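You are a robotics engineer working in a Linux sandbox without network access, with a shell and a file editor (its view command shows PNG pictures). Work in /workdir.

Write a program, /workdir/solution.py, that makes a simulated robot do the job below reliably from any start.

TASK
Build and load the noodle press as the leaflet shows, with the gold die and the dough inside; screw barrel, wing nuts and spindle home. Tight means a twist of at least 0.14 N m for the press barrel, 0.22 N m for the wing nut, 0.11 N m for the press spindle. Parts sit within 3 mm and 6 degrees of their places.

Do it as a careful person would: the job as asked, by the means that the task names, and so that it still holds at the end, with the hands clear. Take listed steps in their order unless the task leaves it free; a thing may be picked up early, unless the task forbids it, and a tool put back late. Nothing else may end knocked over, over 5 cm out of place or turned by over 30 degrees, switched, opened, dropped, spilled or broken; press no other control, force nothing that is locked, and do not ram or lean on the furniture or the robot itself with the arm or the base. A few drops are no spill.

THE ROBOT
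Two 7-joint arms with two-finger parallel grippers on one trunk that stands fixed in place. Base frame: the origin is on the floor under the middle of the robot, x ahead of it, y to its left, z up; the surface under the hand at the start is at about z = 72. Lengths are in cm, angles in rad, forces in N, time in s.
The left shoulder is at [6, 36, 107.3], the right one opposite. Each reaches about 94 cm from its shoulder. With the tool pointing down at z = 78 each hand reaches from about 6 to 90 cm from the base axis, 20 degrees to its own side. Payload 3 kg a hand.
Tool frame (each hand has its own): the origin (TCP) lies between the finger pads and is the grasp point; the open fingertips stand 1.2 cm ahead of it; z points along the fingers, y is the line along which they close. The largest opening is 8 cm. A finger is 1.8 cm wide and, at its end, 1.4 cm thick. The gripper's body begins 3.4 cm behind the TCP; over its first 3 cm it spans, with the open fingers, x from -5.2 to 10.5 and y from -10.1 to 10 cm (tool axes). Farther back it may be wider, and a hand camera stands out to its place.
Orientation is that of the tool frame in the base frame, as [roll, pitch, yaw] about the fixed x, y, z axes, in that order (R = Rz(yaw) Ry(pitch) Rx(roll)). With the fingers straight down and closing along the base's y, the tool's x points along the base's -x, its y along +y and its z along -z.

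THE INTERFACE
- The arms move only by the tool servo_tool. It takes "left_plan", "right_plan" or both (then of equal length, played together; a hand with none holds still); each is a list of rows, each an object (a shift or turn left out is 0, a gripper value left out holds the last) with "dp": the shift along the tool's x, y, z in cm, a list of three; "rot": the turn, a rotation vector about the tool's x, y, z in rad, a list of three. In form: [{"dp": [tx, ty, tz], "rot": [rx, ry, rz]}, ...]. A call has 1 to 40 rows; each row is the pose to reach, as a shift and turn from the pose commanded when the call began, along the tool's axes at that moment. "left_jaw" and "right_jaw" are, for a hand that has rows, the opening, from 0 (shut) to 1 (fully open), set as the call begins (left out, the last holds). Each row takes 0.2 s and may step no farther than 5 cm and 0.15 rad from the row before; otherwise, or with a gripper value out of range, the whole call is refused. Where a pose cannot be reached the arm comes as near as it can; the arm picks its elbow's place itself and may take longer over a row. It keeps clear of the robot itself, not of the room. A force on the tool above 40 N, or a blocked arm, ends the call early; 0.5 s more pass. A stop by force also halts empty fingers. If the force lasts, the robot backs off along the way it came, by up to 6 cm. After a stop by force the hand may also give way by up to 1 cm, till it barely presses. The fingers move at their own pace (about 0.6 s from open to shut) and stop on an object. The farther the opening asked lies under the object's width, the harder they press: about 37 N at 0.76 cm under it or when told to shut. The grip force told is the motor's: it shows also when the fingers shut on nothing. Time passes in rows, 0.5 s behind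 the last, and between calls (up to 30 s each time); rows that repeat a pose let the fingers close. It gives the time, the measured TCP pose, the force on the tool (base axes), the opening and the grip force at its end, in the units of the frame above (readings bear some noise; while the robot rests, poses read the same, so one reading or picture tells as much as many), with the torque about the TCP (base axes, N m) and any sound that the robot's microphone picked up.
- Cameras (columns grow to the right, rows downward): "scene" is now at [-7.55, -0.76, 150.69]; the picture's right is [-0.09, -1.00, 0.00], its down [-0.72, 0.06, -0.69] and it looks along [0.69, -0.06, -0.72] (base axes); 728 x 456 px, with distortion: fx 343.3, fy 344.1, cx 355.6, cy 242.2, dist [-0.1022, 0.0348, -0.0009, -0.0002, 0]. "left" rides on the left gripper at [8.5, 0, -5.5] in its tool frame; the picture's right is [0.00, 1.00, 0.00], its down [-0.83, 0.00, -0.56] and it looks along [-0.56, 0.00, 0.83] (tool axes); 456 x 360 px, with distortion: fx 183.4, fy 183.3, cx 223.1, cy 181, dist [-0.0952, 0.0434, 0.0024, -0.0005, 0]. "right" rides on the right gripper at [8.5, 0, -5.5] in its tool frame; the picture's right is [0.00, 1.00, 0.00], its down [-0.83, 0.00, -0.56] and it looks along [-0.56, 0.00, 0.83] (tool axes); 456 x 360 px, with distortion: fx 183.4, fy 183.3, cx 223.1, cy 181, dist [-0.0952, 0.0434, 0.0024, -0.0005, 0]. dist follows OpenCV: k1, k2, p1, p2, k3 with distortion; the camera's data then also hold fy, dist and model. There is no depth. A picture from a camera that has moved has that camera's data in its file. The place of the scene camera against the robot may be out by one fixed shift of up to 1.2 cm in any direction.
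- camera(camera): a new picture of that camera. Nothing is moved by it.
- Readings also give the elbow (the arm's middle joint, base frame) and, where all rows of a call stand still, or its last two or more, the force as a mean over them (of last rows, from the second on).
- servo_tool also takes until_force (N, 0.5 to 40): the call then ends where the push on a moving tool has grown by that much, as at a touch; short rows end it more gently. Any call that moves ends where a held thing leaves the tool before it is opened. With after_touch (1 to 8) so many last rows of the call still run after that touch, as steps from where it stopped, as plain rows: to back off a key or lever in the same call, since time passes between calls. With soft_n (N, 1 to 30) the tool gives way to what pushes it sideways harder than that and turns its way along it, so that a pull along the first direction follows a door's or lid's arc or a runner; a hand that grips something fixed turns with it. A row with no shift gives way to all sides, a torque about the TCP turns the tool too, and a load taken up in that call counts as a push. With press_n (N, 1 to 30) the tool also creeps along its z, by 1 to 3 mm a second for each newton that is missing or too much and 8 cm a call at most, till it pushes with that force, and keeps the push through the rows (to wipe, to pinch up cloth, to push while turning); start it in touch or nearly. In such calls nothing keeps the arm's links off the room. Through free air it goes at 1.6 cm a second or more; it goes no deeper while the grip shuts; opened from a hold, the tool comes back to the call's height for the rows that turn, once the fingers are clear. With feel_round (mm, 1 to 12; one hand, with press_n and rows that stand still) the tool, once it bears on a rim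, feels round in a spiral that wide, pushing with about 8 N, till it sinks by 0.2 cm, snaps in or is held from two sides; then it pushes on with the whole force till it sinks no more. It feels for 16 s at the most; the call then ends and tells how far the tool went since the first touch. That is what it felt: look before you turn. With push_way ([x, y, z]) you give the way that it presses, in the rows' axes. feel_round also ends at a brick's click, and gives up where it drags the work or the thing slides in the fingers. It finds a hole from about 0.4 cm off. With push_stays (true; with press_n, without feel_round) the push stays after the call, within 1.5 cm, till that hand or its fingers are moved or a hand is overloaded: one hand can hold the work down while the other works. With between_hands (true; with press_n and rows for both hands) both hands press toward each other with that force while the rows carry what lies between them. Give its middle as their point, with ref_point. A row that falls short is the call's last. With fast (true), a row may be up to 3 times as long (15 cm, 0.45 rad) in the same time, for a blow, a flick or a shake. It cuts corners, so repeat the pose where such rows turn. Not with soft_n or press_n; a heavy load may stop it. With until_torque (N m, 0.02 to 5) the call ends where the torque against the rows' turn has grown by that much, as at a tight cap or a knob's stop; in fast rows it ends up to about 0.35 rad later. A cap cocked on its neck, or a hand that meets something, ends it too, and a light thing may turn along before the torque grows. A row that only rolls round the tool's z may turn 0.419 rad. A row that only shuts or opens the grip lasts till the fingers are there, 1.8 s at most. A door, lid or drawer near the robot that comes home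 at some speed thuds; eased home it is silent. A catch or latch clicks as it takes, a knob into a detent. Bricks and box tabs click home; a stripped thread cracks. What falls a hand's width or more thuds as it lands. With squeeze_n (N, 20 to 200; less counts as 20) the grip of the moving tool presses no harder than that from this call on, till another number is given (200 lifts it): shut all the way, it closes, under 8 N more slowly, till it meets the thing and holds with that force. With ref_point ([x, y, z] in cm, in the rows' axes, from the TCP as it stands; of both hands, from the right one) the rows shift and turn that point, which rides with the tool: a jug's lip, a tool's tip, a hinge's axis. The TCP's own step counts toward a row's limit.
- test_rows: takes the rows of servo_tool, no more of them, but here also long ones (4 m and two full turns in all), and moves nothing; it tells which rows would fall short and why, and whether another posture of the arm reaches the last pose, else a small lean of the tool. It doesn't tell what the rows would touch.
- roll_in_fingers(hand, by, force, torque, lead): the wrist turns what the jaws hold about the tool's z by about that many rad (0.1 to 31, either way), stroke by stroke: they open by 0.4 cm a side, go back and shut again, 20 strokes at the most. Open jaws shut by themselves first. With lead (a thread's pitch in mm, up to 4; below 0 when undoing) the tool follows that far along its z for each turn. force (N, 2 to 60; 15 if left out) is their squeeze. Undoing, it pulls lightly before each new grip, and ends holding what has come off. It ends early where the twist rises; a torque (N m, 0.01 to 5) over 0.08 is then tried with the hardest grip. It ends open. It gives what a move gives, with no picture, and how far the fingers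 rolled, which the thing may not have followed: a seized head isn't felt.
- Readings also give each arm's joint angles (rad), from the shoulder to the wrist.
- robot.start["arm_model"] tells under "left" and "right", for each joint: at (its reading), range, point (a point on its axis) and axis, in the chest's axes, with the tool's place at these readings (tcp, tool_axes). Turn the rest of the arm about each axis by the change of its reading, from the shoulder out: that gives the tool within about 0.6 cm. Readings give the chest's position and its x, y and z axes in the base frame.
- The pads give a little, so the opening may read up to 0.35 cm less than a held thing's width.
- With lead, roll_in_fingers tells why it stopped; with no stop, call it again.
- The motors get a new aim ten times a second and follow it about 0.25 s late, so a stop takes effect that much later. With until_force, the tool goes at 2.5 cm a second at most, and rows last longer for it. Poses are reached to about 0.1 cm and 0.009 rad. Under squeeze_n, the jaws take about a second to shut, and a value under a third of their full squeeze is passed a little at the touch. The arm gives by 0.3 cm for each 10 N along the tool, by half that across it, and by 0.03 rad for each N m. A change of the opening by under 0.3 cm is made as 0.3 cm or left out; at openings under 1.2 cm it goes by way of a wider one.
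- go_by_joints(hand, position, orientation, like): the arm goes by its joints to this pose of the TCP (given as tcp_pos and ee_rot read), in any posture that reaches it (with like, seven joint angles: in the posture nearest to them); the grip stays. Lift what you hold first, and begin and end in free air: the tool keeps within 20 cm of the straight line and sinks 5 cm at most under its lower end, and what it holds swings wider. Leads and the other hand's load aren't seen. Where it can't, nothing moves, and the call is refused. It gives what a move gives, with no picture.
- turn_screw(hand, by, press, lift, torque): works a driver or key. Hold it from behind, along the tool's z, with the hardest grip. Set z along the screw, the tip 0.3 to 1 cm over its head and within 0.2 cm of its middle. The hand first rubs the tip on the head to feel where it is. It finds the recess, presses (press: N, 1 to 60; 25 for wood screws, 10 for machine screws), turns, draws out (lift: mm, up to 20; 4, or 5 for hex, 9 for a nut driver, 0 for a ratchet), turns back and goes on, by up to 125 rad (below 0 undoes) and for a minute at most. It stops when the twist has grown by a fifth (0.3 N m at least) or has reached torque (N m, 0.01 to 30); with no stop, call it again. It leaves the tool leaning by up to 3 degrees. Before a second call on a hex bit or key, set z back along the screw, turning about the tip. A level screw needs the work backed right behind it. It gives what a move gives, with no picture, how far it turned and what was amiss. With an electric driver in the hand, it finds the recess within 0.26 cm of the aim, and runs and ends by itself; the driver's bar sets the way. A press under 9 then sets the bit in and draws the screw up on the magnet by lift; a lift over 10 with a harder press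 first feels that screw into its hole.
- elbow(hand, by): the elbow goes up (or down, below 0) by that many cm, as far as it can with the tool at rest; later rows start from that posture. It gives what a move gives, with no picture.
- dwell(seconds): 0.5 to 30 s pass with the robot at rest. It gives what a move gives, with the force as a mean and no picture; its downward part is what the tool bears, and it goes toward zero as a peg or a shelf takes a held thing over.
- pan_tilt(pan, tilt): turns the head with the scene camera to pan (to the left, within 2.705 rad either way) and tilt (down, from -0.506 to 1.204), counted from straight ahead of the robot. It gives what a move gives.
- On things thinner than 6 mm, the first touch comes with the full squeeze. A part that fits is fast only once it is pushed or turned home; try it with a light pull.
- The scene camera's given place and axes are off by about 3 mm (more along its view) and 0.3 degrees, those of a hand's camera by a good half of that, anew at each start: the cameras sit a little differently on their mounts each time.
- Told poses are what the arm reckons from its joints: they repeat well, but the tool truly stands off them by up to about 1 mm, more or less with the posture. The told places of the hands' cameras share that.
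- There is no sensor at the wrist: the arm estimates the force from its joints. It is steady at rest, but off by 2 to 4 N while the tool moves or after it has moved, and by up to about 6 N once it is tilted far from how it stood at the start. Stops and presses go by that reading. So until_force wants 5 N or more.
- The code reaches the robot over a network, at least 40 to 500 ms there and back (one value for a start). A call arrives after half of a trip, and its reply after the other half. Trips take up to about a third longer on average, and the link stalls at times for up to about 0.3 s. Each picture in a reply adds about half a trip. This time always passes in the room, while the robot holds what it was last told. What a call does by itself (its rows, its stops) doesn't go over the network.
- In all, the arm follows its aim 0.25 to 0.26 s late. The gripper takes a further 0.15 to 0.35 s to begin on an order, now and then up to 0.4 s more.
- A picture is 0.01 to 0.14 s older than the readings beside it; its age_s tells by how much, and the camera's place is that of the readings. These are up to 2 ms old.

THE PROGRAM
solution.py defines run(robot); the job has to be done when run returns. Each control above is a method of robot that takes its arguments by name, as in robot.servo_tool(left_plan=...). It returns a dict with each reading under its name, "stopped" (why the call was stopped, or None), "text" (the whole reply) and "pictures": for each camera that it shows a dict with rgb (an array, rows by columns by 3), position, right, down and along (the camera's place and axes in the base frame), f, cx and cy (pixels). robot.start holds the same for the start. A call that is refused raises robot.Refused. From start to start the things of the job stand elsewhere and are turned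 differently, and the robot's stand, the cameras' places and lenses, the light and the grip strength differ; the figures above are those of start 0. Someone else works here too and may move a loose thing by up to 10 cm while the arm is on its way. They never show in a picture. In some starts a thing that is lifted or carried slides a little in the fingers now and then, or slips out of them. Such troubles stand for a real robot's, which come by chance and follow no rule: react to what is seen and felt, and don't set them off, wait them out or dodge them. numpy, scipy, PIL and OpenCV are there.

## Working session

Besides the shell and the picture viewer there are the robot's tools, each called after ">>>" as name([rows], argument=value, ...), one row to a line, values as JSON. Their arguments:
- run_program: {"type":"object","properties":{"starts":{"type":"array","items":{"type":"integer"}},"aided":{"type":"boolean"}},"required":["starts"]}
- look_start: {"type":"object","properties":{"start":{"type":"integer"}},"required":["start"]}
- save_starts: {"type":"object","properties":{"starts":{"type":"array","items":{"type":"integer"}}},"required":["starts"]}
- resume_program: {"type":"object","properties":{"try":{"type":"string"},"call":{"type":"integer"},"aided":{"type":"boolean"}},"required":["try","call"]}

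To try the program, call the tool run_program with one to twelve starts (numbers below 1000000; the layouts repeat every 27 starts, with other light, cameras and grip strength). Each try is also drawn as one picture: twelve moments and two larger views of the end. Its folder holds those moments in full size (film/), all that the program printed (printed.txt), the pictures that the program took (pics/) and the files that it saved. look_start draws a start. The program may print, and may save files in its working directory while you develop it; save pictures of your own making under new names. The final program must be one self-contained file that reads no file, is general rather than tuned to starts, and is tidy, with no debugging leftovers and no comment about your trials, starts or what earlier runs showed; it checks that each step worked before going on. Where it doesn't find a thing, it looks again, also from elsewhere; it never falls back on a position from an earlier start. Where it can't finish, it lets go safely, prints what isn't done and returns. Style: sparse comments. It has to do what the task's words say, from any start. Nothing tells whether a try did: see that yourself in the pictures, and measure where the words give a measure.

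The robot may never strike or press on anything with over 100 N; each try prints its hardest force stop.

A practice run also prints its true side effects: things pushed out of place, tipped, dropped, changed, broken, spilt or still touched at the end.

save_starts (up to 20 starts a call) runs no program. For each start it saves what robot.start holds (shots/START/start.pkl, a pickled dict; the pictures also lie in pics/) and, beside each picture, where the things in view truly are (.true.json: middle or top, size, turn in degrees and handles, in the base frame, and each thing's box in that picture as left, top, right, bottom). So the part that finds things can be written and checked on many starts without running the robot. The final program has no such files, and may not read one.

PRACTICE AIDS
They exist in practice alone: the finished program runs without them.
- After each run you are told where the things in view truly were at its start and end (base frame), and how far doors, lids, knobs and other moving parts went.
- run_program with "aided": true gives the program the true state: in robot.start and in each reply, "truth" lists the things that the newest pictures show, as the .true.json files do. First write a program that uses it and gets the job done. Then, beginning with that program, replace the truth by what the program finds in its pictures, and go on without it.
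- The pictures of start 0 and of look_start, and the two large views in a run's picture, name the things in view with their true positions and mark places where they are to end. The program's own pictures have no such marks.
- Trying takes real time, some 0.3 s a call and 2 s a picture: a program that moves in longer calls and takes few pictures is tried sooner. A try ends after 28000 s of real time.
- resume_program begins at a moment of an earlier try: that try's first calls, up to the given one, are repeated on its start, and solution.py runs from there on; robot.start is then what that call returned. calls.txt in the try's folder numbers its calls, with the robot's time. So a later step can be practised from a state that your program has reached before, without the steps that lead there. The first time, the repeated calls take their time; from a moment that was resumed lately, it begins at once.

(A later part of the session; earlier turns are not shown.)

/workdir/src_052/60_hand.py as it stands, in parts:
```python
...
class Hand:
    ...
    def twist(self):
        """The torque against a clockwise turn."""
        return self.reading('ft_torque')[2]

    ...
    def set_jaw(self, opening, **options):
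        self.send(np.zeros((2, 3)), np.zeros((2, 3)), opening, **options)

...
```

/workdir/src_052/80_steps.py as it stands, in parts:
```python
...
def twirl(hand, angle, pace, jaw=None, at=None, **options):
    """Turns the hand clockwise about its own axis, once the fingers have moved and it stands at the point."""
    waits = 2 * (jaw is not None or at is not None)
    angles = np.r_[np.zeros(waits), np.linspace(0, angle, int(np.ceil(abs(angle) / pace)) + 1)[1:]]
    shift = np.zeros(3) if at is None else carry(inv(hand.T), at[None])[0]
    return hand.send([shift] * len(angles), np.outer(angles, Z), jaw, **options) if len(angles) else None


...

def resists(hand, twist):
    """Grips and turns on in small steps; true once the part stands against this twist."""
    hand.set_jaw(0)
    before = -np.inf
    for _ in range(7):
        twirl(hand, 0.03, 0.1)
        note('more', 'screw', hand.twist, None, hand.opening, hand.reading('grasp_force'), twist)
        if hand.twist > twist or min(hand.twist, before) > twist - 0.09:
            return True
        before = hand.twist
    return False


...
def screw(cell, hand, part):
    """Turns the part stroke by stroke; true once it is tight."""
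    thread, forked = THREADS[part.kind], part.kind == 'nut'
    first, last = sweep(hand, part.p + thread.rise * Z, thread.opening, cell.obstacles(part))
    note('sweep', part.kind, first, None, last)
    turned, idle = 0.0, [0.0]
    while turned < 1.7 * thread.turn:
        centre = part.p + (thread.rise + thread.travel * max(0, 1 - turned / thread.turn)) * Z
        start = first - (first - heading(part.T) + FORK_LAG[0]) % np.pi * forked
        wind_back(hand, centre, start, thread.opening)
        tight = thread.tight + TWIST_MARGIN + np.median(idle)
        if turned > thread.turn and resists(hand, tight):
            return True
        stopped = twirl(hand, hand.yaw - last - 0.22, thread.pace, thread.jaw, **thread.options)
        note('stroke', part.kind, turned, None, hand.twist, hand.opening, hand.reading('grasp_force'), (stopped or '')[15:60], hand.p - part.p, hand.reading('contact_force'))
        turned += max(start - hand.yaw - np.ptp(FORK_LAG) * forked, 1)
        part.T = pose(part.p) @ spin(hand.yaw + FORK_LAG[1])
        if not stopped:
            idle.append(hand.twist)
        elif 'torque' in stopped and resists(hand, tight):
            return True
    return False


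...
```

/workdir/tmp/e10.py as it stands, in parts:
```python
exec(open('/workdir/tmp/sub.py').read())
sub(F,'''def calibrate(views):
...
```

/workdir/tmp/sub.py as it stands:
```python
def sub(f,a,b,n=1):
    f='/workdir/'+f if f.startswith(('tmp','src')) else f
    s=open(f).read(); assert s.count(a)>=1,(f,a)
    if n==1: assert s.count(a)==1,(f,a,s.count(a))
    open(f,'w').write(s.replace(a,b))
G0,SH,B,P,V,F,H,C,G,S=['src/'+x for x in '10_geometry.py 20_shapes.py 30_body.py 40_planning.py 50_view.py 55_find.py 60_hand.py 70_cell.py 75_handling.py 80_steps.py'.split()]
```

```bash
cd /workdir; cat > tmp/e11.py <<'EOF'
exec(open('/workdir/tmp/sub.py').read())
sub(S,'''def resists(hand, twist):
    """Grips and turns on in small steps; true once the part stands against this twist."""
    hand.set_jaw(0)
    before = -np.inf
    for _ in range(7):
        twirl(hand, 0.03, 0.1)
''','''def resists(hand, twist, last):
    """Grips and turns on in small steps, as far as the last yaw; true once the part stands against this twist."""
    hand.set_jaw(0)
    before, gripped_at = -np.inf, hand.opening
    for step in range(14):
        sliding = abs(hand.opening - gripped_at) > 0.05  # the fingers ride over the part's facets
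        if step >= 7 and (hand.yaw < last + 0.03 or not sliding):
            break
        twirl(hand, 0.03, 0.1)
''')
sub(S,"if turned > thread.turn and resists(hand, tight):","if turned > thread.turn and resists(hand, tight, last):")
sub(S,"elif 'torque' in stopped and resists(hand, tight):","elif 'torque' in stopped and resists(hand, tight, last):")
sub(S,'''        if not stopped:
            idle.append(hand.twist)
        elif 'torque' in stopped''','''        if not stopped:
            idle += [hand.twist] * bool(turned < thread.turn)
        elif 'torque' in stopped''')
sub(G,"> 1.07","> 1.05")
EOF
python3 tmp/e11.py; bash tmp/mkdev.sh; cp -r src src_053; cat src/70_cell.py
```

```text
# ---------------------------------------------------------------- keeping track of the work place

KIT = ('bridge', 'yoke', 'cup', 'piston', 'die', 'spindle', 'ribbon die', 'barrel', 'dough', 'nut', 'nut')
LEAST_SCORE = {**dict.fromkeys(('board', 'stand', *KIT), 0.5), 'die': 0.45, 'nut': 0.42, 'dough': 0.3, 'spindle': 0.3, 'ribbon die': 0.55}
COLOURED = ('bridge', 'yoke', 'cup', 'piston', 'die', 'dough')
CAMERA, CAMERA_SLOPE = np.array([8.5, 0, -5.5]), 0.594
LOOKOUTS = {'left': [(59, 20, 0.33), (69, 22, 0.42), (67, 7, 0.42), (59, 2, 0.33)],
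            'right': [(59, -19, 0.33), (68, -17, 0.42), (69, -40, 0.42), (59, -42, 0.33)]}


def aimed(eye, yaw, slope):
    """The tool pose that puts the camera at eye, looking along yaw at this slope from the vertical."""
    R = turn(np.multiply.outer(yaw, Z)) @ turn(np.multiply.outer(CAMERA_SLOPE - slope, Y)) @ DOWN
    return pose(eye - R @ CAMERA, R)


def best_fit(thing, steps, views, world, slack, basis=np.eye(3)):
    """The best of the fits that start from where the thing is expected, and from these steps away."""
    starts = [Thing(thing.kind, moved(thing.T, np.kron(np.eye(2), basis) @ step)) for step in np.vstack([np.zeros(6), *steps])]
    fits = [fit(start, views, world, slack, basis=basis) for start in starts]
    return max(fits, key=lambda f: f.share + 0.03 * (f is fits[0]))


def gone_by(thing, T):
    """How far the thing's corners are at most from where they would be at T."""
    return norm(carry(thing.T, thing.shape.corners) - carry(T, thing.shape.corners)).max()


def rating(thing, views, known):
    return match(thing, np.zeros((1, 3)), views, clue_maps(thing.kind, views, known))[0]


class Cell:
    def __init__(self, robot):
        self.robot, self.reply = robot, robot.start
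        self.hands = {name: Hand(self, name) for name in SIDES}
        self.fixed, self.built, self.loose, self.mirages = [], [], [], []
        self.stand = self.home = None
        self.settled = True

    @property
    def press(self):
        return [self.stand, *self.built]

    def obstacles(self, *without):
        return [t for t in (*self.fixed, self.stand, *self.built, *self.loose) if t and t not in without]

    def make_way(self, hand):
        for other in self.hands.values():
            if other is not hand and not other.parked:
                other.park()

    def known(self, kind):
        return next(t for t in self.obstacles() if t.kind == kind)

    def missing(self):
        kinds = list(KIT)
        for thing in self.built + self.loose:
            kinds.remove(thing.kind)
        return kinds

    def overview(self):
        views = []
        for hand in sorted(self.hands.values(), key=lambda h: (h.parked, h.name)):
            taken = []
            for x, y, slope in LOOKOUTS[hand.name]:
                hand.go(aimed(np.array([x, y, 105]), 0, slope), 8)
                taken.append(hand.look())
            if not hand.lens.calibrated:
                calibrate(taken)
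            views += taken
        return views

    def survey(self):
        """Looks over the whole table and brings the list of things up to date."""
        views = self.overview()
        self.find_furnishings(views)
        for part in list(self.loose):
            thing, score = self.locate(part, views, 2.5)
            note('again', part.kind, score, thing)
            if score < LEAST_SCORE[part.kind]:
                self.loose.remove(part)
            elif norm(thing.p - part.p) > 0.5:
                part.T = thing.T
        for kind in self.missing():
            thing, score = find(kind, views, self.obstacles() + [t for t in self.mirages if t.kind == kind])
            note('survey', kind, score, thing)
            if score >= LEAST_SCORE[kind]:
                self.loose.append(thing)
        for kind in self.missing():
            if not self.search_closely(kind, views) and self.built and kind in COLOURED:
                thing, score = self.search_press(kind)
                self.loose += [thing] * bool(score >= LEAST_SCORE[kind] + 0.1)

    def find_furnishings(self, views):
        board, score = find('board', views, [])
        note('board', 'board', score, board)
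        if score >= LEAST_SCORE['board'] and not (self.fixed and gone_by(furnishings(board)[0], self.fixed[0].T) < 1):
            self.fixed[:3] = furnishings(board)
        if not self.fixed:
            raise Trouble('the board was not found')
        if self.stand:
            return self.follow_stand(views, slack=0.5, least_change=0.6)
        stand, score = find('stand', views, self.fixed)
        if score < LEAST_SCORE['stand']:
            raise Trouble('the stand was not found')
        self.fixed += find_leaflet(views, [*self.fixed, stand])
        self.stand, self.home = stand, stand.T.copy()

    def search_closely(self, kind, views):
        return any(self.search_near(kind, spot, 3) for spot in spots(kind, views, clue_maps(kind, views, self.obstacles()), None, 0))

    def search_press(self, kind, views=()):
        views = [*views, *self.look_at(self.stand.p + (SEAT_HEIGHT[kind] + 2) * Z, 2, earlier=views)]
        thing, score = find_on_press(kind, views, self.obstacles(), self.press)
        note('on press', kind, score, thing)
        return thing, score

    def search_near(self, kind, spot, within):
        spot = np.r_[spot[:2], floor_height(spot[None], self.obstacles())[0] + 1.5]
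        views = self.look_at(spot, 2)
        thing, score = find(kind, views, self.obstacles(), spot, within) if views else (None, 0)
        note('closely', kind, score, thing)
        if score >= LEAST_SCORE[kind]:
            self.loose.append(thing)
        return score >= LEAST_SCORE[kind]

    def look_for(self, hand, part):
        """Finds a part that has got away: straight under where it was, near by, or anywhere."""
        views, known = [hand.look()], self.obstacles()
        over_barrel = self.built and self.built[-1].kind == 'barrel' and norm((part.p - self.stand.p)[:2]) < 4
        if part.kind == 'dough' and over_barrel and self.dough_is_in(self.look_at(self.built[-1].p + 3 * Z)):
            return self.loose.append(Thing('dough', seats('dough', self.stand)[0]))
        drops = np.arange(0, footing(part, known) + 0.5, 0.25)
        scores = match(part, -np.outer(drops, Z), views, clue_maps(part.kind, views, [])) if len(drops) else np.zeros(0)
        candidates = [find(part.kind, views, known, part.p, 4)]
        for drop in drops[np.argsort(-scores)[:2]]:
            thing = fit(Thing(part.kind, shifted(part.T, -drop * Z)), views, known, [0.3, 0.3, 0.3, 0.05, 0.05, 0.1]).thing
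            if clearance(np.r_[thing.p, 1.0][None], [t for t in known if t.kind != 'board']) < 2 + 3 * (part.kind in BARS):
                candidates.append((thing, rating(thing, views, []) - 0.1))
        if part.kind in BARS and part.p[2] > 78 and norm((part.p - self.stand.p)[:2]) < 12:
            candidates.append(self.search_press(part.kind, views))
        thing, score = max(candidates, key=lambda c: c[1])
        note('lost', part.kind, score, thing, [c[1] for c in candidates])
        if score >= LEAST_SCORE[part.kind]:
            self.loose.append(thing)
        elif not self.search_near(part.kind, part.p, 12):
            self.survey()

    def look_at(self, point, count=1, hands=SIDES, earlier=()):
        """Views of a point from near by, each from another side."""
        yaw, slope, far = (a.ravel() for a in np.meshgrid(np.arange(24) * np.pi / 12, (0.2, 0.4, 0.6, 0.8), (15, 19, 24)))
        eyes = point - far[:, None] * (np.sin(slope)[:, None] * level(yaw) - np.cos(slope)[:, None] * Z)
        T, cost, views = aimed(eyes, yaw, slope), 0.6 * far + 5 * np.abs(slope - 0.5), []
        for thing in self.obstacles():
            local = carry(inv(thing.T), np.vstack([point, eyes]))
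            cost += 10 * np.any([solid.hides(local[1:], local[0], 0.8) for solid in thing.shape.solids if solid.distance(local[:1]) > 0.8], 0)
        for _ in range(count):
            stale = sum(2 * (7 - norm(eyes - view.eye)).clip(0) for view in (*earlier, *views))
            costs = {hand: cost + stale + 3 * strain(hand.name, T, 8.0, self.obstacles()) + 4 * hand.parked
                     + np.abs(posture(hand.name, T)[1] - hand.roll) for hand in map(self.hands.get, hands)}
            hand = min(costs, key=lambda h: costs[h].min())
            if np.isfinite(costs[hand].min()):
                hand.go(T[costs[hand].argmin()], 8)
                views.append(hand.look())
        return views

    def locate(self, part, views, within):
        known = self.obstacles(part)
        if part.p[2] < 78 and not (part.kind == 'spindle' and part.up[2] > 0.9):
            return find(part.kind, views, known, part.p, within + 3 * (part.kind in BARS))
        thing = best_fit(part, np.outer([-0.35, 0.35], np.eye(6)[5]), views, known, [0.3, 0.3, 0.3, 0.03, 0.03, 0.2]).thing
        return thing, rating(thing, views, [])

    def inspect(self, part, grasp):
        """Looks at the part on the way down to the grasp and corrects its pose. False if it is not where it was."""
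        hand, least, views = self.hands[grasp.hand], LEAST_SCORE[part.kind], []
        for rise, opening in ((11, 8), (5, grasp.opening)):
            T = shifted(grasp.T, rise * Z)
            if unit(carry(T, CAMERA[None])[0] - part.p)[2] > 0.6 and np.isfinite(strain(hand.name, T[None], opening, self.obstacles(part))):
                hand.go(T, opening)
                views.append(hand.look())
            else:
                views += self.look_at(part.p, 1, [hand.name], views)
            if len(views) == 1:
                thing, score = self.locate(part, views, 2.5)
                note('look', part.kind, score, thing)
                if score < 0.85 * least:
                    thing, score = self.locate(part, views, 12)
                    note('wide', part.kind, score, thing)
                if score >= least and norm(thing.p - part.p) > 1.5:
                    part.T = thing.T
                    return False
        return self.confirm(part, views, [hand.name])

    def confirm(self, part, views=(), hands=SIDES):
        """Corrects the part's pose from near views, with new ones in doubt. False if it is not where it was."""
        least = LEAST_SCORE[part.kind]
        thing, score = self.locate(part, views, 2.5) if views else (None, 0)
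        note('both', part.kind, score, thing, *([rating(thing, [v], self.obstacles(part)) for v in views] if thing else []))
        if score < least + 0.05 or rating(thing, views[-1:], self.obstacles(part)) < 0.4 * least:
            thing, score = self.locate(part, [*views[-1:], *self.look_at(part.p, 2, hands, views)], 2.5)
            note('doubt', part.kind, score, thing)
        if score < 0.85 * least:
            self.loose.remove(part)
            self.mirages.append(part)
            if not self.search_near(part.kind, part.p, 12):
                self.survey()
            return False
        part.T = thing.T
        return True

    def dough_is_in(self, views):
        """The empty bore mirrors the gold die; dough that is stuck in the mouth is bright."""
        barrel, shares = self.known('barrel'), []
        points = barrel.p + np.c_[ring(0.9, 12), np.full(12, 1.25)]
        for view in views:
            at_mouth = points + (view.eye - points) * 1.65 / (view.eye[2] - points[0, 2])
            uv = view.project(points[norm((at_mouth - barrel.p)[:, :2]) < 1.55])
            if len(uv):
                shares += list(lookup(view.likeness('die') + view.likeness('dough'), uv[None]).ravel())
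        note('bore', 'dough', np.mean(shares), None, len(shares))
        return len(shares) > 2 and np.mean(shares) < 0.45

    def follow_stand(self, views, held=(), slack=0.25, least_change=0):
        """Corrects the pose of the stand, and with it that of the parts on it. False if it is not to be seen."""
        stand = self.stand

        def refit(T, slack):
            world = [*self.fixed, *self.loose, *held, *(Thing(t.kind, T @ inv(stand.T) @ t.T) for t in self.built)]
            give = 0.02 * is_propped(T)
            return fit(Thing('stand', T), views, world, [slack, slack, 0.06 + 10 * give, give, give, slack / 10],
                       (1.2 * slack, 0.6 * slack, 0.15, 0.06, 0.0))

        result = refit(stand.T, slack)
        enough = 0.6 * result.sight
        if not self.settled and result.sight > 60:  # it may have come down on something
            flat = levelled(result.thing.T, self.home)
            starts = [flat, *(tipped(flat, end, angle) for end in (-1, 1) for angle in (0.05, 0.1, 0.15))]
            result = max([result] + [refit(T, 0.6) for T in starts], key=lambda f: f.share - 0.07 * is_propped(f.thing.T))
        for reach in (1.2, 2.4):
            if result.share < 0.5 and result.sight > 60:
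                steps = itertools.product((-reach, 0, reach), (-reach, 0, reach), [0], [0], [0], (-0.1, 0, 0.1))
                starts = [moved(result.thing.T, np.array(step)) for step in steps]
                found = find('stand', views, self.fixed, stand.p, 12)[0] if reach > 2 else None
                starts += [found.T @ spin(np.pi * (found.T[:3, 0] @ stand.T[:3, 0] < 0))] if found else []
                result = max([result] + [refit(T, 0.6) for T in starts], key=lambda f: f.share * min(f.sight, enough))
        note('stand', 'stand', result.share, result.thing, result.sight)
        if result.share < 0.42 and result.sight > 60:
            return False
        if gone_by(result.thing, stand.T) > least_change:
            self.put_stand(result.thing.T)
        return True

    def put_stand(self, T):
        motion = (T if is_propped(T) else levelled(T, self.home)) @ inv(self.stand.T)
        for thing in self.press:
            thing.T = motion @ thing.T

    def follow_load(self, hand, view):
        """Corrects how the part sits in the fingers. False if it is not to be seen there."""
        may_tilt = hand.load.kind not in ('die', 'dough', 'piston')  # too little of these shows to tell their tilt
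        steps = np.diag([0.6, 0, 0.6, 0, 0.15, 0])[[0, 2, 4][:2 + may_tilt]]
        result = best_fit(hand.held, [steps, -steps], [view], [], [0.25, 0.04, 0.1, 0.005, 0.03 * may_tilt, 0.05], hand.T[:3, :3])
        note('held', hand.load.kind, result.share, result.thing, result.sight, (inv(hand.T) @ result.thing.T - hand.load.T)[:3, 3], rating(result.thing, [view], []))
        hand.load.T = inv(hand.T) @ result.thing.T
        return result.share + rating(result.thing, [view], []) > (0.4 if hand.load.kind == 'dough' else 0.65)
```

>>> run_program(starts=[111,114,116,121,122,124,125,128,130,131,133,134], aided=true)

```text
start 111: the program ran to its end; ended at 870 s after 433 calls; force stops 0; side effects: none; picture: runs/053_start111/film.png
truly, at the start (base frame, cm): press bridge middle [82.0, 18.5, 74.6], turned -90.0 degrees; round-hole die middle [64.6, 16.5, 73.1], turned -89.0 degrees; noodle cup middle [68.5, -26.1, 74.4], turned -170.0 degrees; noodle dough roll middle [85.4, -38.6, 73.6], turned 91.0 degrees; piston middle [61.0, -35.9, 73.9], turned 118.0 degrees; press yoke middle [67.1, 14.5, 73.7], turned 35.0 degrees; press barrel middle [56.3, -27.2, 75.3], turned -116.0 degrees; wing nut middle [62.3, -4.4, 73.4], turned 21.0 degrees; wing nut middle [68.0, -11.3, 73.4], turned 108.0 degrees; press spindle middle [61.4, -12.0, 74.5], turned -150.0 degrees; ribbon die middle [64.0, 22.0, 73.1], turned -90.0 degrees; noodle press kit board middle [73.0, -3.0, 73.7], turned -90.0 degrees; press stand middle [77.5, -3.0, 81.7], turned -90.0 degrees
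truly, at the end (base frame, cm): press bridge middle [77.4, -3.2, 80.0], turned 84.0 degrees; noodle cup middle [77.5, -3.3, 75.4], turned 32.0 degrees; piston middle [77.4, -3.2, 85.9], turned 158.0 degrees; press yoke middle [77.3, -3.2, 88.8], turned -96.0 degrees; press barrel middle [77.4, -3.2, 83.1], turned 57.0 degrees; wing nut middle [78.1, 3.8, 90.4], turned 42.0 degrees; wing nut middle [76.7, -10.1, 90.4], turned 172.0 degrees; press spindle middle [77.3, -3.2, 90.6], turned 61.0 degrees; pasta roller crank middle [26.9, -79.9, 88.2], turned to -0.0 degrees (shut 0.0, open 360.0)
truly, parts that move: pasta roller crank turns from 0 (shut) to 360 (open) degrees: -0 at the start, -0 to -0 on the way, -0 at the end
The press is built and loaded.
end at 869 s

start 114: the program ran to its end; ended at 945 s after 431 calls; force stops 1, the hardest at 40 N; side effects: none; picture: runs/053_start114/film.png
truly, at the start (base frame, cm): press bridge middle [82.0, 18.5, 74.6], turned -90.0 degrees; round-hole die middle [68.6, 11.6, 73.1], turned -84.0 degrees; noodle cup middle [66.7, -18.4, 74.4], turned 114.0 degrees; noodle dough roll middle [64.6, -38.9, 73.6], turned -96.0 degrees; piston middle [74.7, -29.7, 74.1], turned -58.0 degrees; press yoke middle [64.2, 15.6, 73.8], turned -180.0 degrees; press barrel middle [75.5, -18.2, 75.5], turned -142.0 degrees; wing nut middle [64.0, 5.9, 73.4], turned 12.0 degrees; wing nut middle [59.2, -36.3, 72.8], turned -173.0 degrees; press spindle middle [85.5, -24.4, 74.5], turned -155.0 degrees; ribbon die middle [64.0, 22.0, 73.1], turned -90.0 degrees; press stand middle [77.5, -3.0, 81.7], turned -90.0 degrees; noodle press kit board middle [73.0, -3.0, 73.7], turned -90.0 degrees
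truly, at the end (base frame, cm): press bridge middle [77.7, -2.9, 80.0], turned 81.0 degrees; noodle cup middle [77.6, -3.0, 75.4], turned -70.0 degrees; piston middle [77.7, -2.9, 85.9], turned -32.0 degrees; press yoke middle [77.6, -2.9, 88.8], turned 82.0 degrees; press barrel middle [77.7, -2.9, 83.1], turned 43.0 degrees; wing nut middle [78.7, 4.1, 90.4], turned 38.0 degrees; wing nut middle [76.7, -9.8, 90.4], turned 175.0 degrees; press spindle middle [77.6, -2.9, 90.6], turned 60.0 degrees; pasta roller crank middle [26.9, -79.9, 88.2], turned to -0.0 degrees (shut 0.0, open 360.0)
truly, parts that move: pasta roller crank turns from 0 (shut) to 360 (open) degrees: -0 at the start, -0 to -0 on the way, -0 at the end
The press is built and loaded.
end at 944 s

start 116: the program ran to its end; ended at 1206 s after 515 calls; force stops 0; side effects: none; picture: runs/053_start116/film.png
truly, at the start (base frame, cm): press bridge middle [82.0, 23.5, 74.6], turned -90.0 degrees; round-hole die middle [73.2, 21.8, 73.1], turned 156.0 degrees; noodle cup middle [70.0, -26.5, 74.4], turned 54.0 degrees; noodle dough roll middle [85.0, -35.5, 73.6], turned -170.0 degrees; piston middle [62.4, -12.1, 74.1], turned -114.0 degrees; press yoke middle [89.7, 13.7, 72.9], turned 84.0 degrees; press barrel middle [61.0, -24.6, 75.5], turned -76.0 degrees; wing nut middle [69.6, 1.1, 73.4], turned -90.0 degrees; wing nut middle [74.6, -15.8, 73.4], turned -3.0 degrees; press spindle middle [85.4, -14.9, 74.5], turned -117.0 degrees; ribbon die middle [64.0, 27.0, 73.1], turned -90.0 degrees; press stand middle [77.5, 2.0, 81.7], turned -90.0 degrees; noodle press kit board middle [73.0, 2.0, 73.7], turned -90.0 degrees
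truly, at the end (base frame, cm): press bridge middle [76.6, 0.1, 80.0], turned 75.0 degrees; noodle cup middle [76.5, 0.0, 75.4], turned -125.0 degrees; piston middle [76.6, 0.1, 85.9], turned -108.0 degrees; press yoke middle [76.5, 0.2, 88.8], turned 75.0 degrees; press barrel middle [76.6, 0.1, 83.1], turned 97.0 degrees; wing nut middle [78.3, 6.9, 90.4], turned 41.0 degrees; wing nut middle [74.8, -6.6, 90.4], turned 175.0 degrees; press spindle middle [76.5, 0.2, 90.6], turned 107.0 degrees; pasta roller crank middle [26.9, -74.9, 88.2], turned to -0.0 degrees (shut 0.0, open 360.0); ribbon die middle [64.0, 27.0, 73.1], turned -90.0 degrees; table drawer twelve middle [21.7, -70.3, 67.1], slid to 0.0 (shut 0.0, open 27.0)
truly, parts that move: table drawer twelve slides from 0 (shut) to 270 (open) mm: 0 at the start, 0 to 0 on the way, 0 at the end; pasta roller crank turns from 0 (shut) to 360 (open) degrees: -0 at the start, -0 to -0 on the way, -0 at the end
spindle: the spindle slipped in the fingers
The press is built and loaded.
end at 1206 s

start 121: the program ran to its end; ended at 952 s after 445 calls; force stops 0; side effects: none; picture: runs/053_start121/film.png
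truly, at the start (base frame, cm): press bridge middle [80.0, 17.0, 74.1], turned 2.0 degrees; round-hole die middle [89.2, 15.0, 72.8], turned 145.0 degrees; noodle cup middle [73.3, -33.8, 74.4], turned 146.0 degrees; noodle dough roll middle [80.7, -34.1, 74.2], turned -120.0 degrees; piston middle [66.3, -15.1, 74.1], turned 157.0 degrees; press yoke middle [65.9, 17.6, 73.9], turned 94.0 degrees; press barrel middle [63.0, -39.5, 74.9], turned 0.0 degrees; wing nut middle [64.3, -4.9, 73.4], turned -70.0 degrees; wing nut middle [75.6, -23.7, 73.4], turned -139.0 degrees; press spindle middle [61.7, -26.8, 74.5], turned -110.0 degrees; ribbon die middle [64.0, 22.0, 73.1], turned -90.0 degrees; noodle press kit board middle [73.0, -3.0, 73.7], turned -90.0 degrees; press stand middle [77.5, -3.0, 81.7], turned -90.0 degrees
truly, at the end (base frame, cm): press bridge middle [77.5, -3.0, 80.0], turned 85.0 degrees; noodle cup middle [77.5, -3.1, 75.4], turned -53.0 degrees; piston middle [77.4, -3.0, 85.9], turned 178.0 degrees; press yoke middle [77.5, -3.0, 88.8], turned 85.0 degrees; press barrel middle [77.5, -3.0, 83.1], turned -174.0 degrees; wing nut middle [78.1, 4.0, 90.4], turned 45.0 degrees; wing nut middle [76.9, -10.0, 90.4], turned 176.0 degrees; press spindle middle [77.5, -3.0, 90.6], turned 63.0 degrees; pasta roller crank middle [26.9, -79.9, 88.2], turned to -0.0 degrees (shut 0.0, open 360.0)
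truly, parts that move: pasta roller crank turns from 0 (shut) to 360 (open) degrees: -0 at the start, -0 to -0 on the way, -0 at the end
The press is built and loaded.
end at 951 s

start 122: the program ran to its end; ended at 1133 s after 551 calls; force stops 0; side effects: none; picture: runs/053_start122/film.png
truly, at the start (base frame, cm): press bridge middle [82.0, 18.5, 74.6], turned -90.0 degrees; round-hole die middle [62.8, 6.8, 73.1], turned 60.0 degrees; noodle cup middle [58.2, -35.9, 74.3], turned -144.0 degrees; noodle dough roll middle [74.1, -31.7, 74.2], turned -74.0 degrees; piston middle [63.3, -20.6, 74.1], turned 68.0 degrees; press yoke middle [73.0, 18.5, 74.4], turned -90.0 degrees; press barrel middle [71.0, -25.3, 75.5], turned 10.0 degrees; wing nut middle [67.4, -0.4, 73.4], turned 39.0 degrees; wing nut middle [56.4, -11.0, 72.8], turned 143.0 degrees; press spindle middle [91.0, -35.6, 73.9], turned 161.0 degrees
truly, at the end (base frame, cm): press bridge middle [77.4, -2.9, 80.0], turned -91.0 degrees; noodle cup middle [77.5, -3.1, 75.4], turned -50.0 degrees; piston middle [77.4, -2.9, 85.9], turned 78.0 degrees; press yoke middle [77.4, -2.9, 88.8], turned -90.0 degrees; press barrel middle [77.4, -2.9, 83.1], turned 26.0 degrees; wing nut middle [77.5, 4.1, 90.4], turned -159.0 degrees; wing nut middle [77.3, -9.9, 90.4], turned -6.0 degrees; press spindle middle [77.4, -2.9, 90.6], turned 61.0 degrees; pasta roller crank middle [26.9, -79.9, 88.2], turned to -0.0 degrees (shut 0.0, open 360.0)
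truly, parts that move: pasta roller crank turns from 0 (shut) to 360 (open) degrees: -0 at the start, -0 to -0 on the way, -0 at the end
yoke: the yoke slipped in the fingers
nut: the nut slipped in the fingers
nut: the nut slipped in the fingers
nut: the nut slipped in the fingers
nut: the nut slipped in the fingers
The press is built and loaded.
end at 1132 s

start 124: the program ran to its end; ended at 998 s after 447 calls; force stops 0; side effects: none; picture: runs/053_start124/film.png
truly, at the start (base frame, cm): press bridge middle [82.0, 13.5, 74.6], turned -90.0 degrees; round-hole die middle [64.0, 9.0, 73.1], turned -90.0 degrees; noodle cup middle [64.8, -37.9, 74.4], turned -3.0 degrees; noodle dough roll middle [67.9, -16.2, 74.2], turned 104.0 degrees; piston middle [74.8, -32.7, 74.1], turned -163.0 degrees; press yoke middle [73.0, 13.5, 74.4], turned -90.0 degrees; press barrel middle [80.1, -39.4, 75.5], turned -177.0 degrees; wing nut middle [69.3, 7.1, 73.4], turned -88.0 degrees; wing nut middle [69.3, -23.4, 73.4], turned 53.0 degrees; press spindle middle [88.8, -43.4, 73.9], turned 33.0 degrees; ribbon die middle [64.0, 17.0, 73.1], turned -90.0 degrees; noodle press kit board middle [73.0, -8.0, 73.7], turned -90.0 degrees; press stand middle [77.5, -8.0, 81.7], turned -90.0 degrees
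truly, at the end (base frame, cm): press bridge middle [77.4, -10.2, 80.0], turned 86.0 degrees; noodle cup middle [77.4, -10.3, 75.4], turned 173.0 degrees; piston middle [77.4, -10.2, 85.9], turned -149.0 degrees; press yoke middle [77.5, -10.1, 88.8], turned -94.0 degrees; press barrel middle [77.4, -10.2, 83.1], turned 24.0 degrees; wing nut middle [77.9, -3.2, 90.4], turned -169.0 degrees; wing nut middle [77.0, -17.1, 90.4], turned 173.0 degrees; press spindle middle [77.5, -10.1, 90.6], turned -8.0 degrees; pasta roller crank middle [26.9, -84.9, 88.2], turned to -0.0 degrees (shut 0.0, open 360.0)
truly, parts that move: pasta roller crank turns from 0 (shut) to 360 (open) degrees: -0 at the start, -0 to -0 on the way, -0 at the end
barrel: the barrel slipped in the fingers
spindle: the spindle slipped in the fingers
The press is built and loaded.
end at 997 s

start 125: the program ran to its end; ended at 1049 s after 516 calls; force stops 1, the hardest at 40 N; side effects: none; picture: runs/053_start125/film.png
truly, at the start (base frame, cm): press bridge middle [82.0, 13.5, 74.6], turned -90.0 degrees; round-hole die middle [66.4, 3.2, 73.1], turned 54.0 degrees; noodle cup middle [64.1, -31.0, 74.4], turned -99.0 degrees; noodle dough roll middle [60.8, -15.8, 74.2], turned 168.0 degrees; piston middle [75.7, -26.9, 74.1], turned 135.0 degrees; press yoke middle [64.2, 11.2, 73.2], turned 1.0 degrees; press barrel middle [69.4, -39.5, 75.5], turned 27.0 degrees; wing nut middle [67.8, -8.6, 73.4], turned -56.0 degrees; wing nut middle [76.6, -32.4, 73.4], turned 150.0 degrees; press spindle middle [85.9, -29.4, 74.5], turned 179.0 degrees; ribbon die middle [64.0, 17.0, 73.1], turned -90.0 degrees; noodle press kit board middle [73.0, -8.0, 73.7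], turned -90.0 degrees; press stand middle [77.5, -8.0, 81.7], turned -90.0 degrees
truly, at the end (base frame, cm): press bridge middle [77.2, -10.0, 80.0], turned -94.0 degrees; noodle cup middle [77.2, -10.0, 75.4], turned 76.0 degrees; piston middle [77.2, -10.0, 85.9], turned 141.0 degrees; press yoke middle [77.2, -10.1, 88.8], turned 86.0 degrees; press barrel middle [77.2, -10.0, 83.1], turned -123.0 degrees; wing nut middle [77.6, -3.0, 90.4], turned -179.0 degrees; wing nut middle [76.8, -17.0, 90.4], turned 171.0 degrees; press spindle middle [77.2, -10.1, 90.6], turned 61.0 degrees; pasta roller crank middle [26.9, -84.9, 88.2], turned to -0.0 degrees (shut 0.0, open 360.0)
truly, parts that move: pasta roller crank turns from 0 (shut) to 360 (open) degrees: -0 at the start, -0 to -0 on the way, -0 at the end
die: the die slipped in the fingers
barrel: the barrel slipped in the fingers
nut: the nut slipped in the fingers
The press is built and loaded.
end at 1048 s

start 128: the program ran to its end; ended at 1150 s after 530 calls; force stops 0; side effects: none; picture: runs/053_start128/film.png
truly, at the start (base frame, cm): press bridge middle [82.0, 18.5, 74.6], turned -90.0 degrees; round-hole die middle [64.0, 14.0, 73.1], turned -90.0 degrees; noodle cup middle [82.3, -37.2, 74.1], turned -119.0 degrees; noodle dough roll middle [64.2, -10.2, 74.2], turned 21.0 degrees; piston middle [88.9, -22.7, 73.9], turned -121.0 degrees; press yoke middle [62.9, 14.3, 74.2], turned 58.0 degrees; press barrel middle [56.3, -6.4, 75.3], turned -13.0 degrees; wing nut middle [76.3, 12.1, 73.4], turned -45.0 degrees; wing nut middle [69.6, -21.8, 73.4], turned 3.0 degrees; press spindle middle [62.0, -31.7, 74.5], turned -101.0 degrees; ribbon die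 middle [64.0, 22.0, 73.1], turned -90.0 degrees; press stand middle [77.5, -3.0, 81.7], turned -90.0 degrees; noodle press kit board middle [73.0, -3.0, 73.7], turned -90.0 degrees
truly, at the end (base frame, cm): press bridge middle [77.6, -3.0, 80.0], turned -92.0 degrees; noodle cup middle [77.6, -3.0, 75.4], turned -63.0 degrees; piston middle [77.6, -3.0, 85.9], turned -143.0 degrees; press yoke middle [77.6, -3.0, 88.8], turned 89.0 degrees; press barrel middle [77.6, -3.0, 83.1], turned 0.0 degrees; wing nut middle [77.8, 4.0, 90.4], turned 44.0 degrees; wing nut middle [77.5, -10.0, 90.4], turned 174.0 degrees; press spindle middle [77.6, -3.0, 90.6], turned 55.0 degrees; pasta roller crank middle [26.9, -79.9, 88.2], turned to -0.0 degrees (shut 0.0, open 360.0)
truly, parts that move: pasta roller crank turns from 0 (shut) to 360 (open) degrees: -0 at the start, -0 to -0 on the way, -0 at the end
bridge: the bridge slipped in the fingers
nut: the fingers did not close on the nut as planned
The press is built and loaded.
end at 1150 s

start 130: the program ran to its end; ended at 1008 s after 467 calls; force stops 1, the hardest at 40 N; side effects: none; picture: runs/053_start130/film.png
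truly, at the start (base frame, cm): press bridge middle [82.0, 23.5, 74.6], turned -90.0 degrees; round-hole die middle [63.2, 16.0, 73.1], turned 163.0 degrees; noodle cup middle [78.8, -31.6, 74.2], turned 162.0 degrees; noodle dough roll middle [59.3, -11.9, 74.2], turned 120.0 degrees; piston middle [61.4, -28.1, 74.1], turned -97.0 degrees; press yoke middle [64.2, 23.2, 73.2], turned 172.0 degrees; press barrel middle [69.7, -17.9, 75.5], turned -153.0 degrees; wing nut middle [69.4, 8.0, 73.4], turned 92.0 degrees; wing nut middle [66.1, -8.2, 73.4], turned 74.0 degrees; press spindle middle [88.4, -26.2, 74.5], turned -96.0 degrees; ribbon die middle [64.0, 27.0, 73.1], turned -90.0 degrees; noodle press kit board middle [73.0, 2.0, 73.7], turned -90.0 degrees; press stand middle [77.5, 2.0, 81.7], turned -90.0 degrees
truly, at the end (base frame, cm): press bridge middle [75.9, -0.3, 80.0], turned -101.0 degrees; noodle cup middle [75.9, -0.3, 75.4], turned 180.0 degrees; piston middle [75.9, -0.2, 85.9], turned -78.0 degrees; press yoke middle [75.9, -0.2, 88.8], turned 79.0 degrees; press barrel middle [75.9, -0.3, 83.1], turned -146.0 degrees; wing nut middle [77.2, 6.6, 90.4], turned 49.0 degrees; wing nut middle [74.6, -7.1, 90.4], turned 177.0 degrees; press spindle middle [75.9, -0.2, 90.6], turned 60.0 degrees; pasta roller crank middle [26.9, -74.9, 88.2], turned to -0.0 degrees (shut 0.0, open 360.0); ribbon die middle [64.0, 27.0, 73.1], turned -90.0 degrees; table drawer twelve middle [21.7, -70.3, 67.1], slid to 0.0 (shut 0.0, open 27.0)
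truly, parts that move: pasta roller crank turns from 0 (shut) to 360 (open) degrees: -0 at the start, -0 to -0 on the way, -0 at the end; table drawer twelve slides from 0 (shut) to 270 (open) mm: 0 at the start, 0 to 0 on the way, 0 at the end
The press is built and loaded.
end at 1007 s

start 131: the program ran to its end; ended at 915 s after 450 calls; force stops 0; side effects: none; picture: runs/053_start131/film.png
truly, at the start (base frame, cm): press bridge middle [79.8, 17.2, 74.6], turned 44.0 degrees; round-hole die middle [64.0, 14.0, 73.1], turned -90.0 degrees; noodle cup middle [66.9, -17.0, 74.4], turned 78.0 degrees; noodle dough roll middle [68.2, -8.0, 74.2], turned -87.0 degrees; piston middle [75.4, -26.8, 74.1], turned 96.0 degrees; press yoke middle [62.7, 14.2, 74.2], turned -72.0 degrees; press barrel middle [78.0, -36.6, 75.3], turned 117.0 degrees; wing nut middle [69.1, 1.3, 73.4], turned -95.0 degrees; wing nut middle [58.9, -20.3, 73.4], turned -179.0 degrees; press spindle middle [57.8, -13.2, 74.5], turned 115.0 degrees; ribbon die middle [64.0, 22.0, 73.1], turned -90.0 degrees; noodle press kit board middle [73.0, -3.0, 73.7], turned -90.0 degrees; press stand middle [77.5, -3.0, 81.7], turned -90.0 degrees
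truly, at the end (base frame, cm): press bridge middle [77.6, -3.0, 80.0], turned 89.0 degrees; noodle cup middle [77.7, -2.8, 75.4], turned 108.0 degrees; piston middle [77.7, -3.0, 85.9], turned 122.0 degrees; press yoke middle [77.5, -2.9, 88.8], turned -91.0 degrees; press barrel middle [77.6, -3.0, 83.1], turned 146.0 degrees; wing nut middle [77.7, 4.0, 90.4], turned 55.0 degrees; wing nut middle [77.5, -10.0, 90.4], turned -3.0 degrees; press spindle middle [77.5, -2.9, 90.6], turned 32.0 degrees; pasta roller crank middle [26.9, -79.9, 88.2], turned to -0.0 degrees (shut 0.0, open 360.0)
truly, parts that move: pasta roller crank turns from 0 (shut) to 360 (open) degrees: -0 at the start, -0 to -0 on the way, -0 at the end
bridge: the bridge slipped in the fingers
nut: the nut slipped in the fingers
The press is built and loaded.
end at 915 s

start 133: the program ran to its end; ended at 888 s after 440 calls; force stops 0; side effects: none; picture: runs/053_start133/film.png
truly, at the start (base frame, cm): press bridge middle [82.0, 18.5, 74.6], turned -90.0 degrees; round-hole die middle [65.4, 16.2, 73.1], turned -104.0 degrees; noodle cup middle [61.6, -28.2, 74.4], turned -173.0 degrees; noodle dough roll middle [71.8, -38.6, 73.4], turned 175.0 degrees; piston middle [87.7, -36.2, 73.8], turned 138.0 degrees; press yoke middle [63.2, 19.2, 73.7], turned 179.0 degrees; press barrel middle [72.1, -27.6, 75.5], turned 40.0 degrees; wing nut middle [63.5, 6.3, 73.4], turned 11.0 degrees; wing nut middle [72.9, -15.8, 73.4], turned -24.0 degrees; press spindle middle [81.7, -16.4, 74.5], turned -6.0 degrees; ribbon die middle [64.1, 22.5, 73.1], turned -89.0 degrees; press stand middle [77.5, -3.0, 81.7], turned -90.0 degrees; noodle press kit board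 middle [73.0, -3.0, 73.7], turned -90.0 degrees
truly, at the end (base frame, cm): press bridge middle [77.5, -3.0, 80.0], turned 80.0 degrees; noodle cup middle [77.3, -3.1, 75.4], turned 5.0 degrees; piston middle [77.4, -3.0, 85.9], turned 176.0 degrees; press yoke middle [77.4, -3.0, 88.8], turned -99.0 degrees; press barrel middle [77.5, -3.0, 83.1], turned -124.0 degrees; wing nut middle [78.6, 3.9, 90.4], turned 37.0 degrees; wing nut middle [76.3, -9.9, 90.4], turned 175.0 degrees; press spindle middle [77.4, -3.0, 90.6], turned 15.0 degrees; pasta roller crank middle [26.9, -79.9, 88.2], turned to -0.0 degrees (shut 0.0, open 360.0); ribbon die middle [64.1, 23.0, 73.1], turned -89.0 degrees
truly, parts that move: pasta roller crank turns from 0 (shut) to 360 (open) degrees: -0 at the start, -0 to -0 on the way, -0 at the end
The press is built and loaded.
end at 887 s

start 134: the program ran to its end; ended at 1096 s after 506 calls; force stops 0; side effects: none; picture: runs/053_start134/film.png
truly, at the start (base frame, cm): press bridge middle [82.0, 13.5, 74.6], turned -90.0 degrees; round-hole die middle [66.0, 7.6, 73.1], turned 103.0 degrees; noodle cup middle [58.3, -39.6, 74.4], turned -134.0 degrees; noodle dough roll middle [87.6, -10.9, 74.2], turned 20.0 degrees; piston middle [57.3, -2.0, 73.9], turned -42.0 degrees; press yoke middle [73.0, 13.5, 74.4], turned -90.0 degrees; press barrel middle [86.7, -39.4, 75.4], turned -7.0 degrees; wing nut middle [67.9, 0.4, 73.4], turned 162.0 degrees; wing nut middle [59.2, 3.7, 73.4], turned 164.0 degrees; press spindle middle [76.2, -47.9, 73.9], turned 147.0 degrees; ribbon die middle [64.0, 17.0, 73.1], turned -90.0 degrees
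truly, at the end (base frame, cm): press bridge middle [77.3, -11.8, 80.0], turned -89.0 degrees; noodle cup middle [77.4, -11.8, 75.4], turned -93.0 degrees; piston middle [77.2, -11.8, 85.9], turned -54.0 degrees; press yoke middle [77.2, -11.8, 88.8], turned -89.0 degrees; press barrel middle [77.3, -11.8, 83.1], turned 4.0 degrees; wing nut middle [77.1, -4.8, 90.4], turned -2.0 degrees; wing nut middle [77.4, -18.8, 90.4], turned 167.0 degrees; press spindle middle [77.2, -11.8, 90.6], turned 55.0 degrees; pasta roller crank middle [26.9, -84.9, 88.2], turned to -0.0 degrees (shut 0.0, open 360.0)
truly, parts that move: pasta roller crank turns from 0 (shut) to 360 (open) degrees: -0 at the start, -0 to -0 on the way, -0 at the end
The press is built and loaded.
end at 1095 s
```

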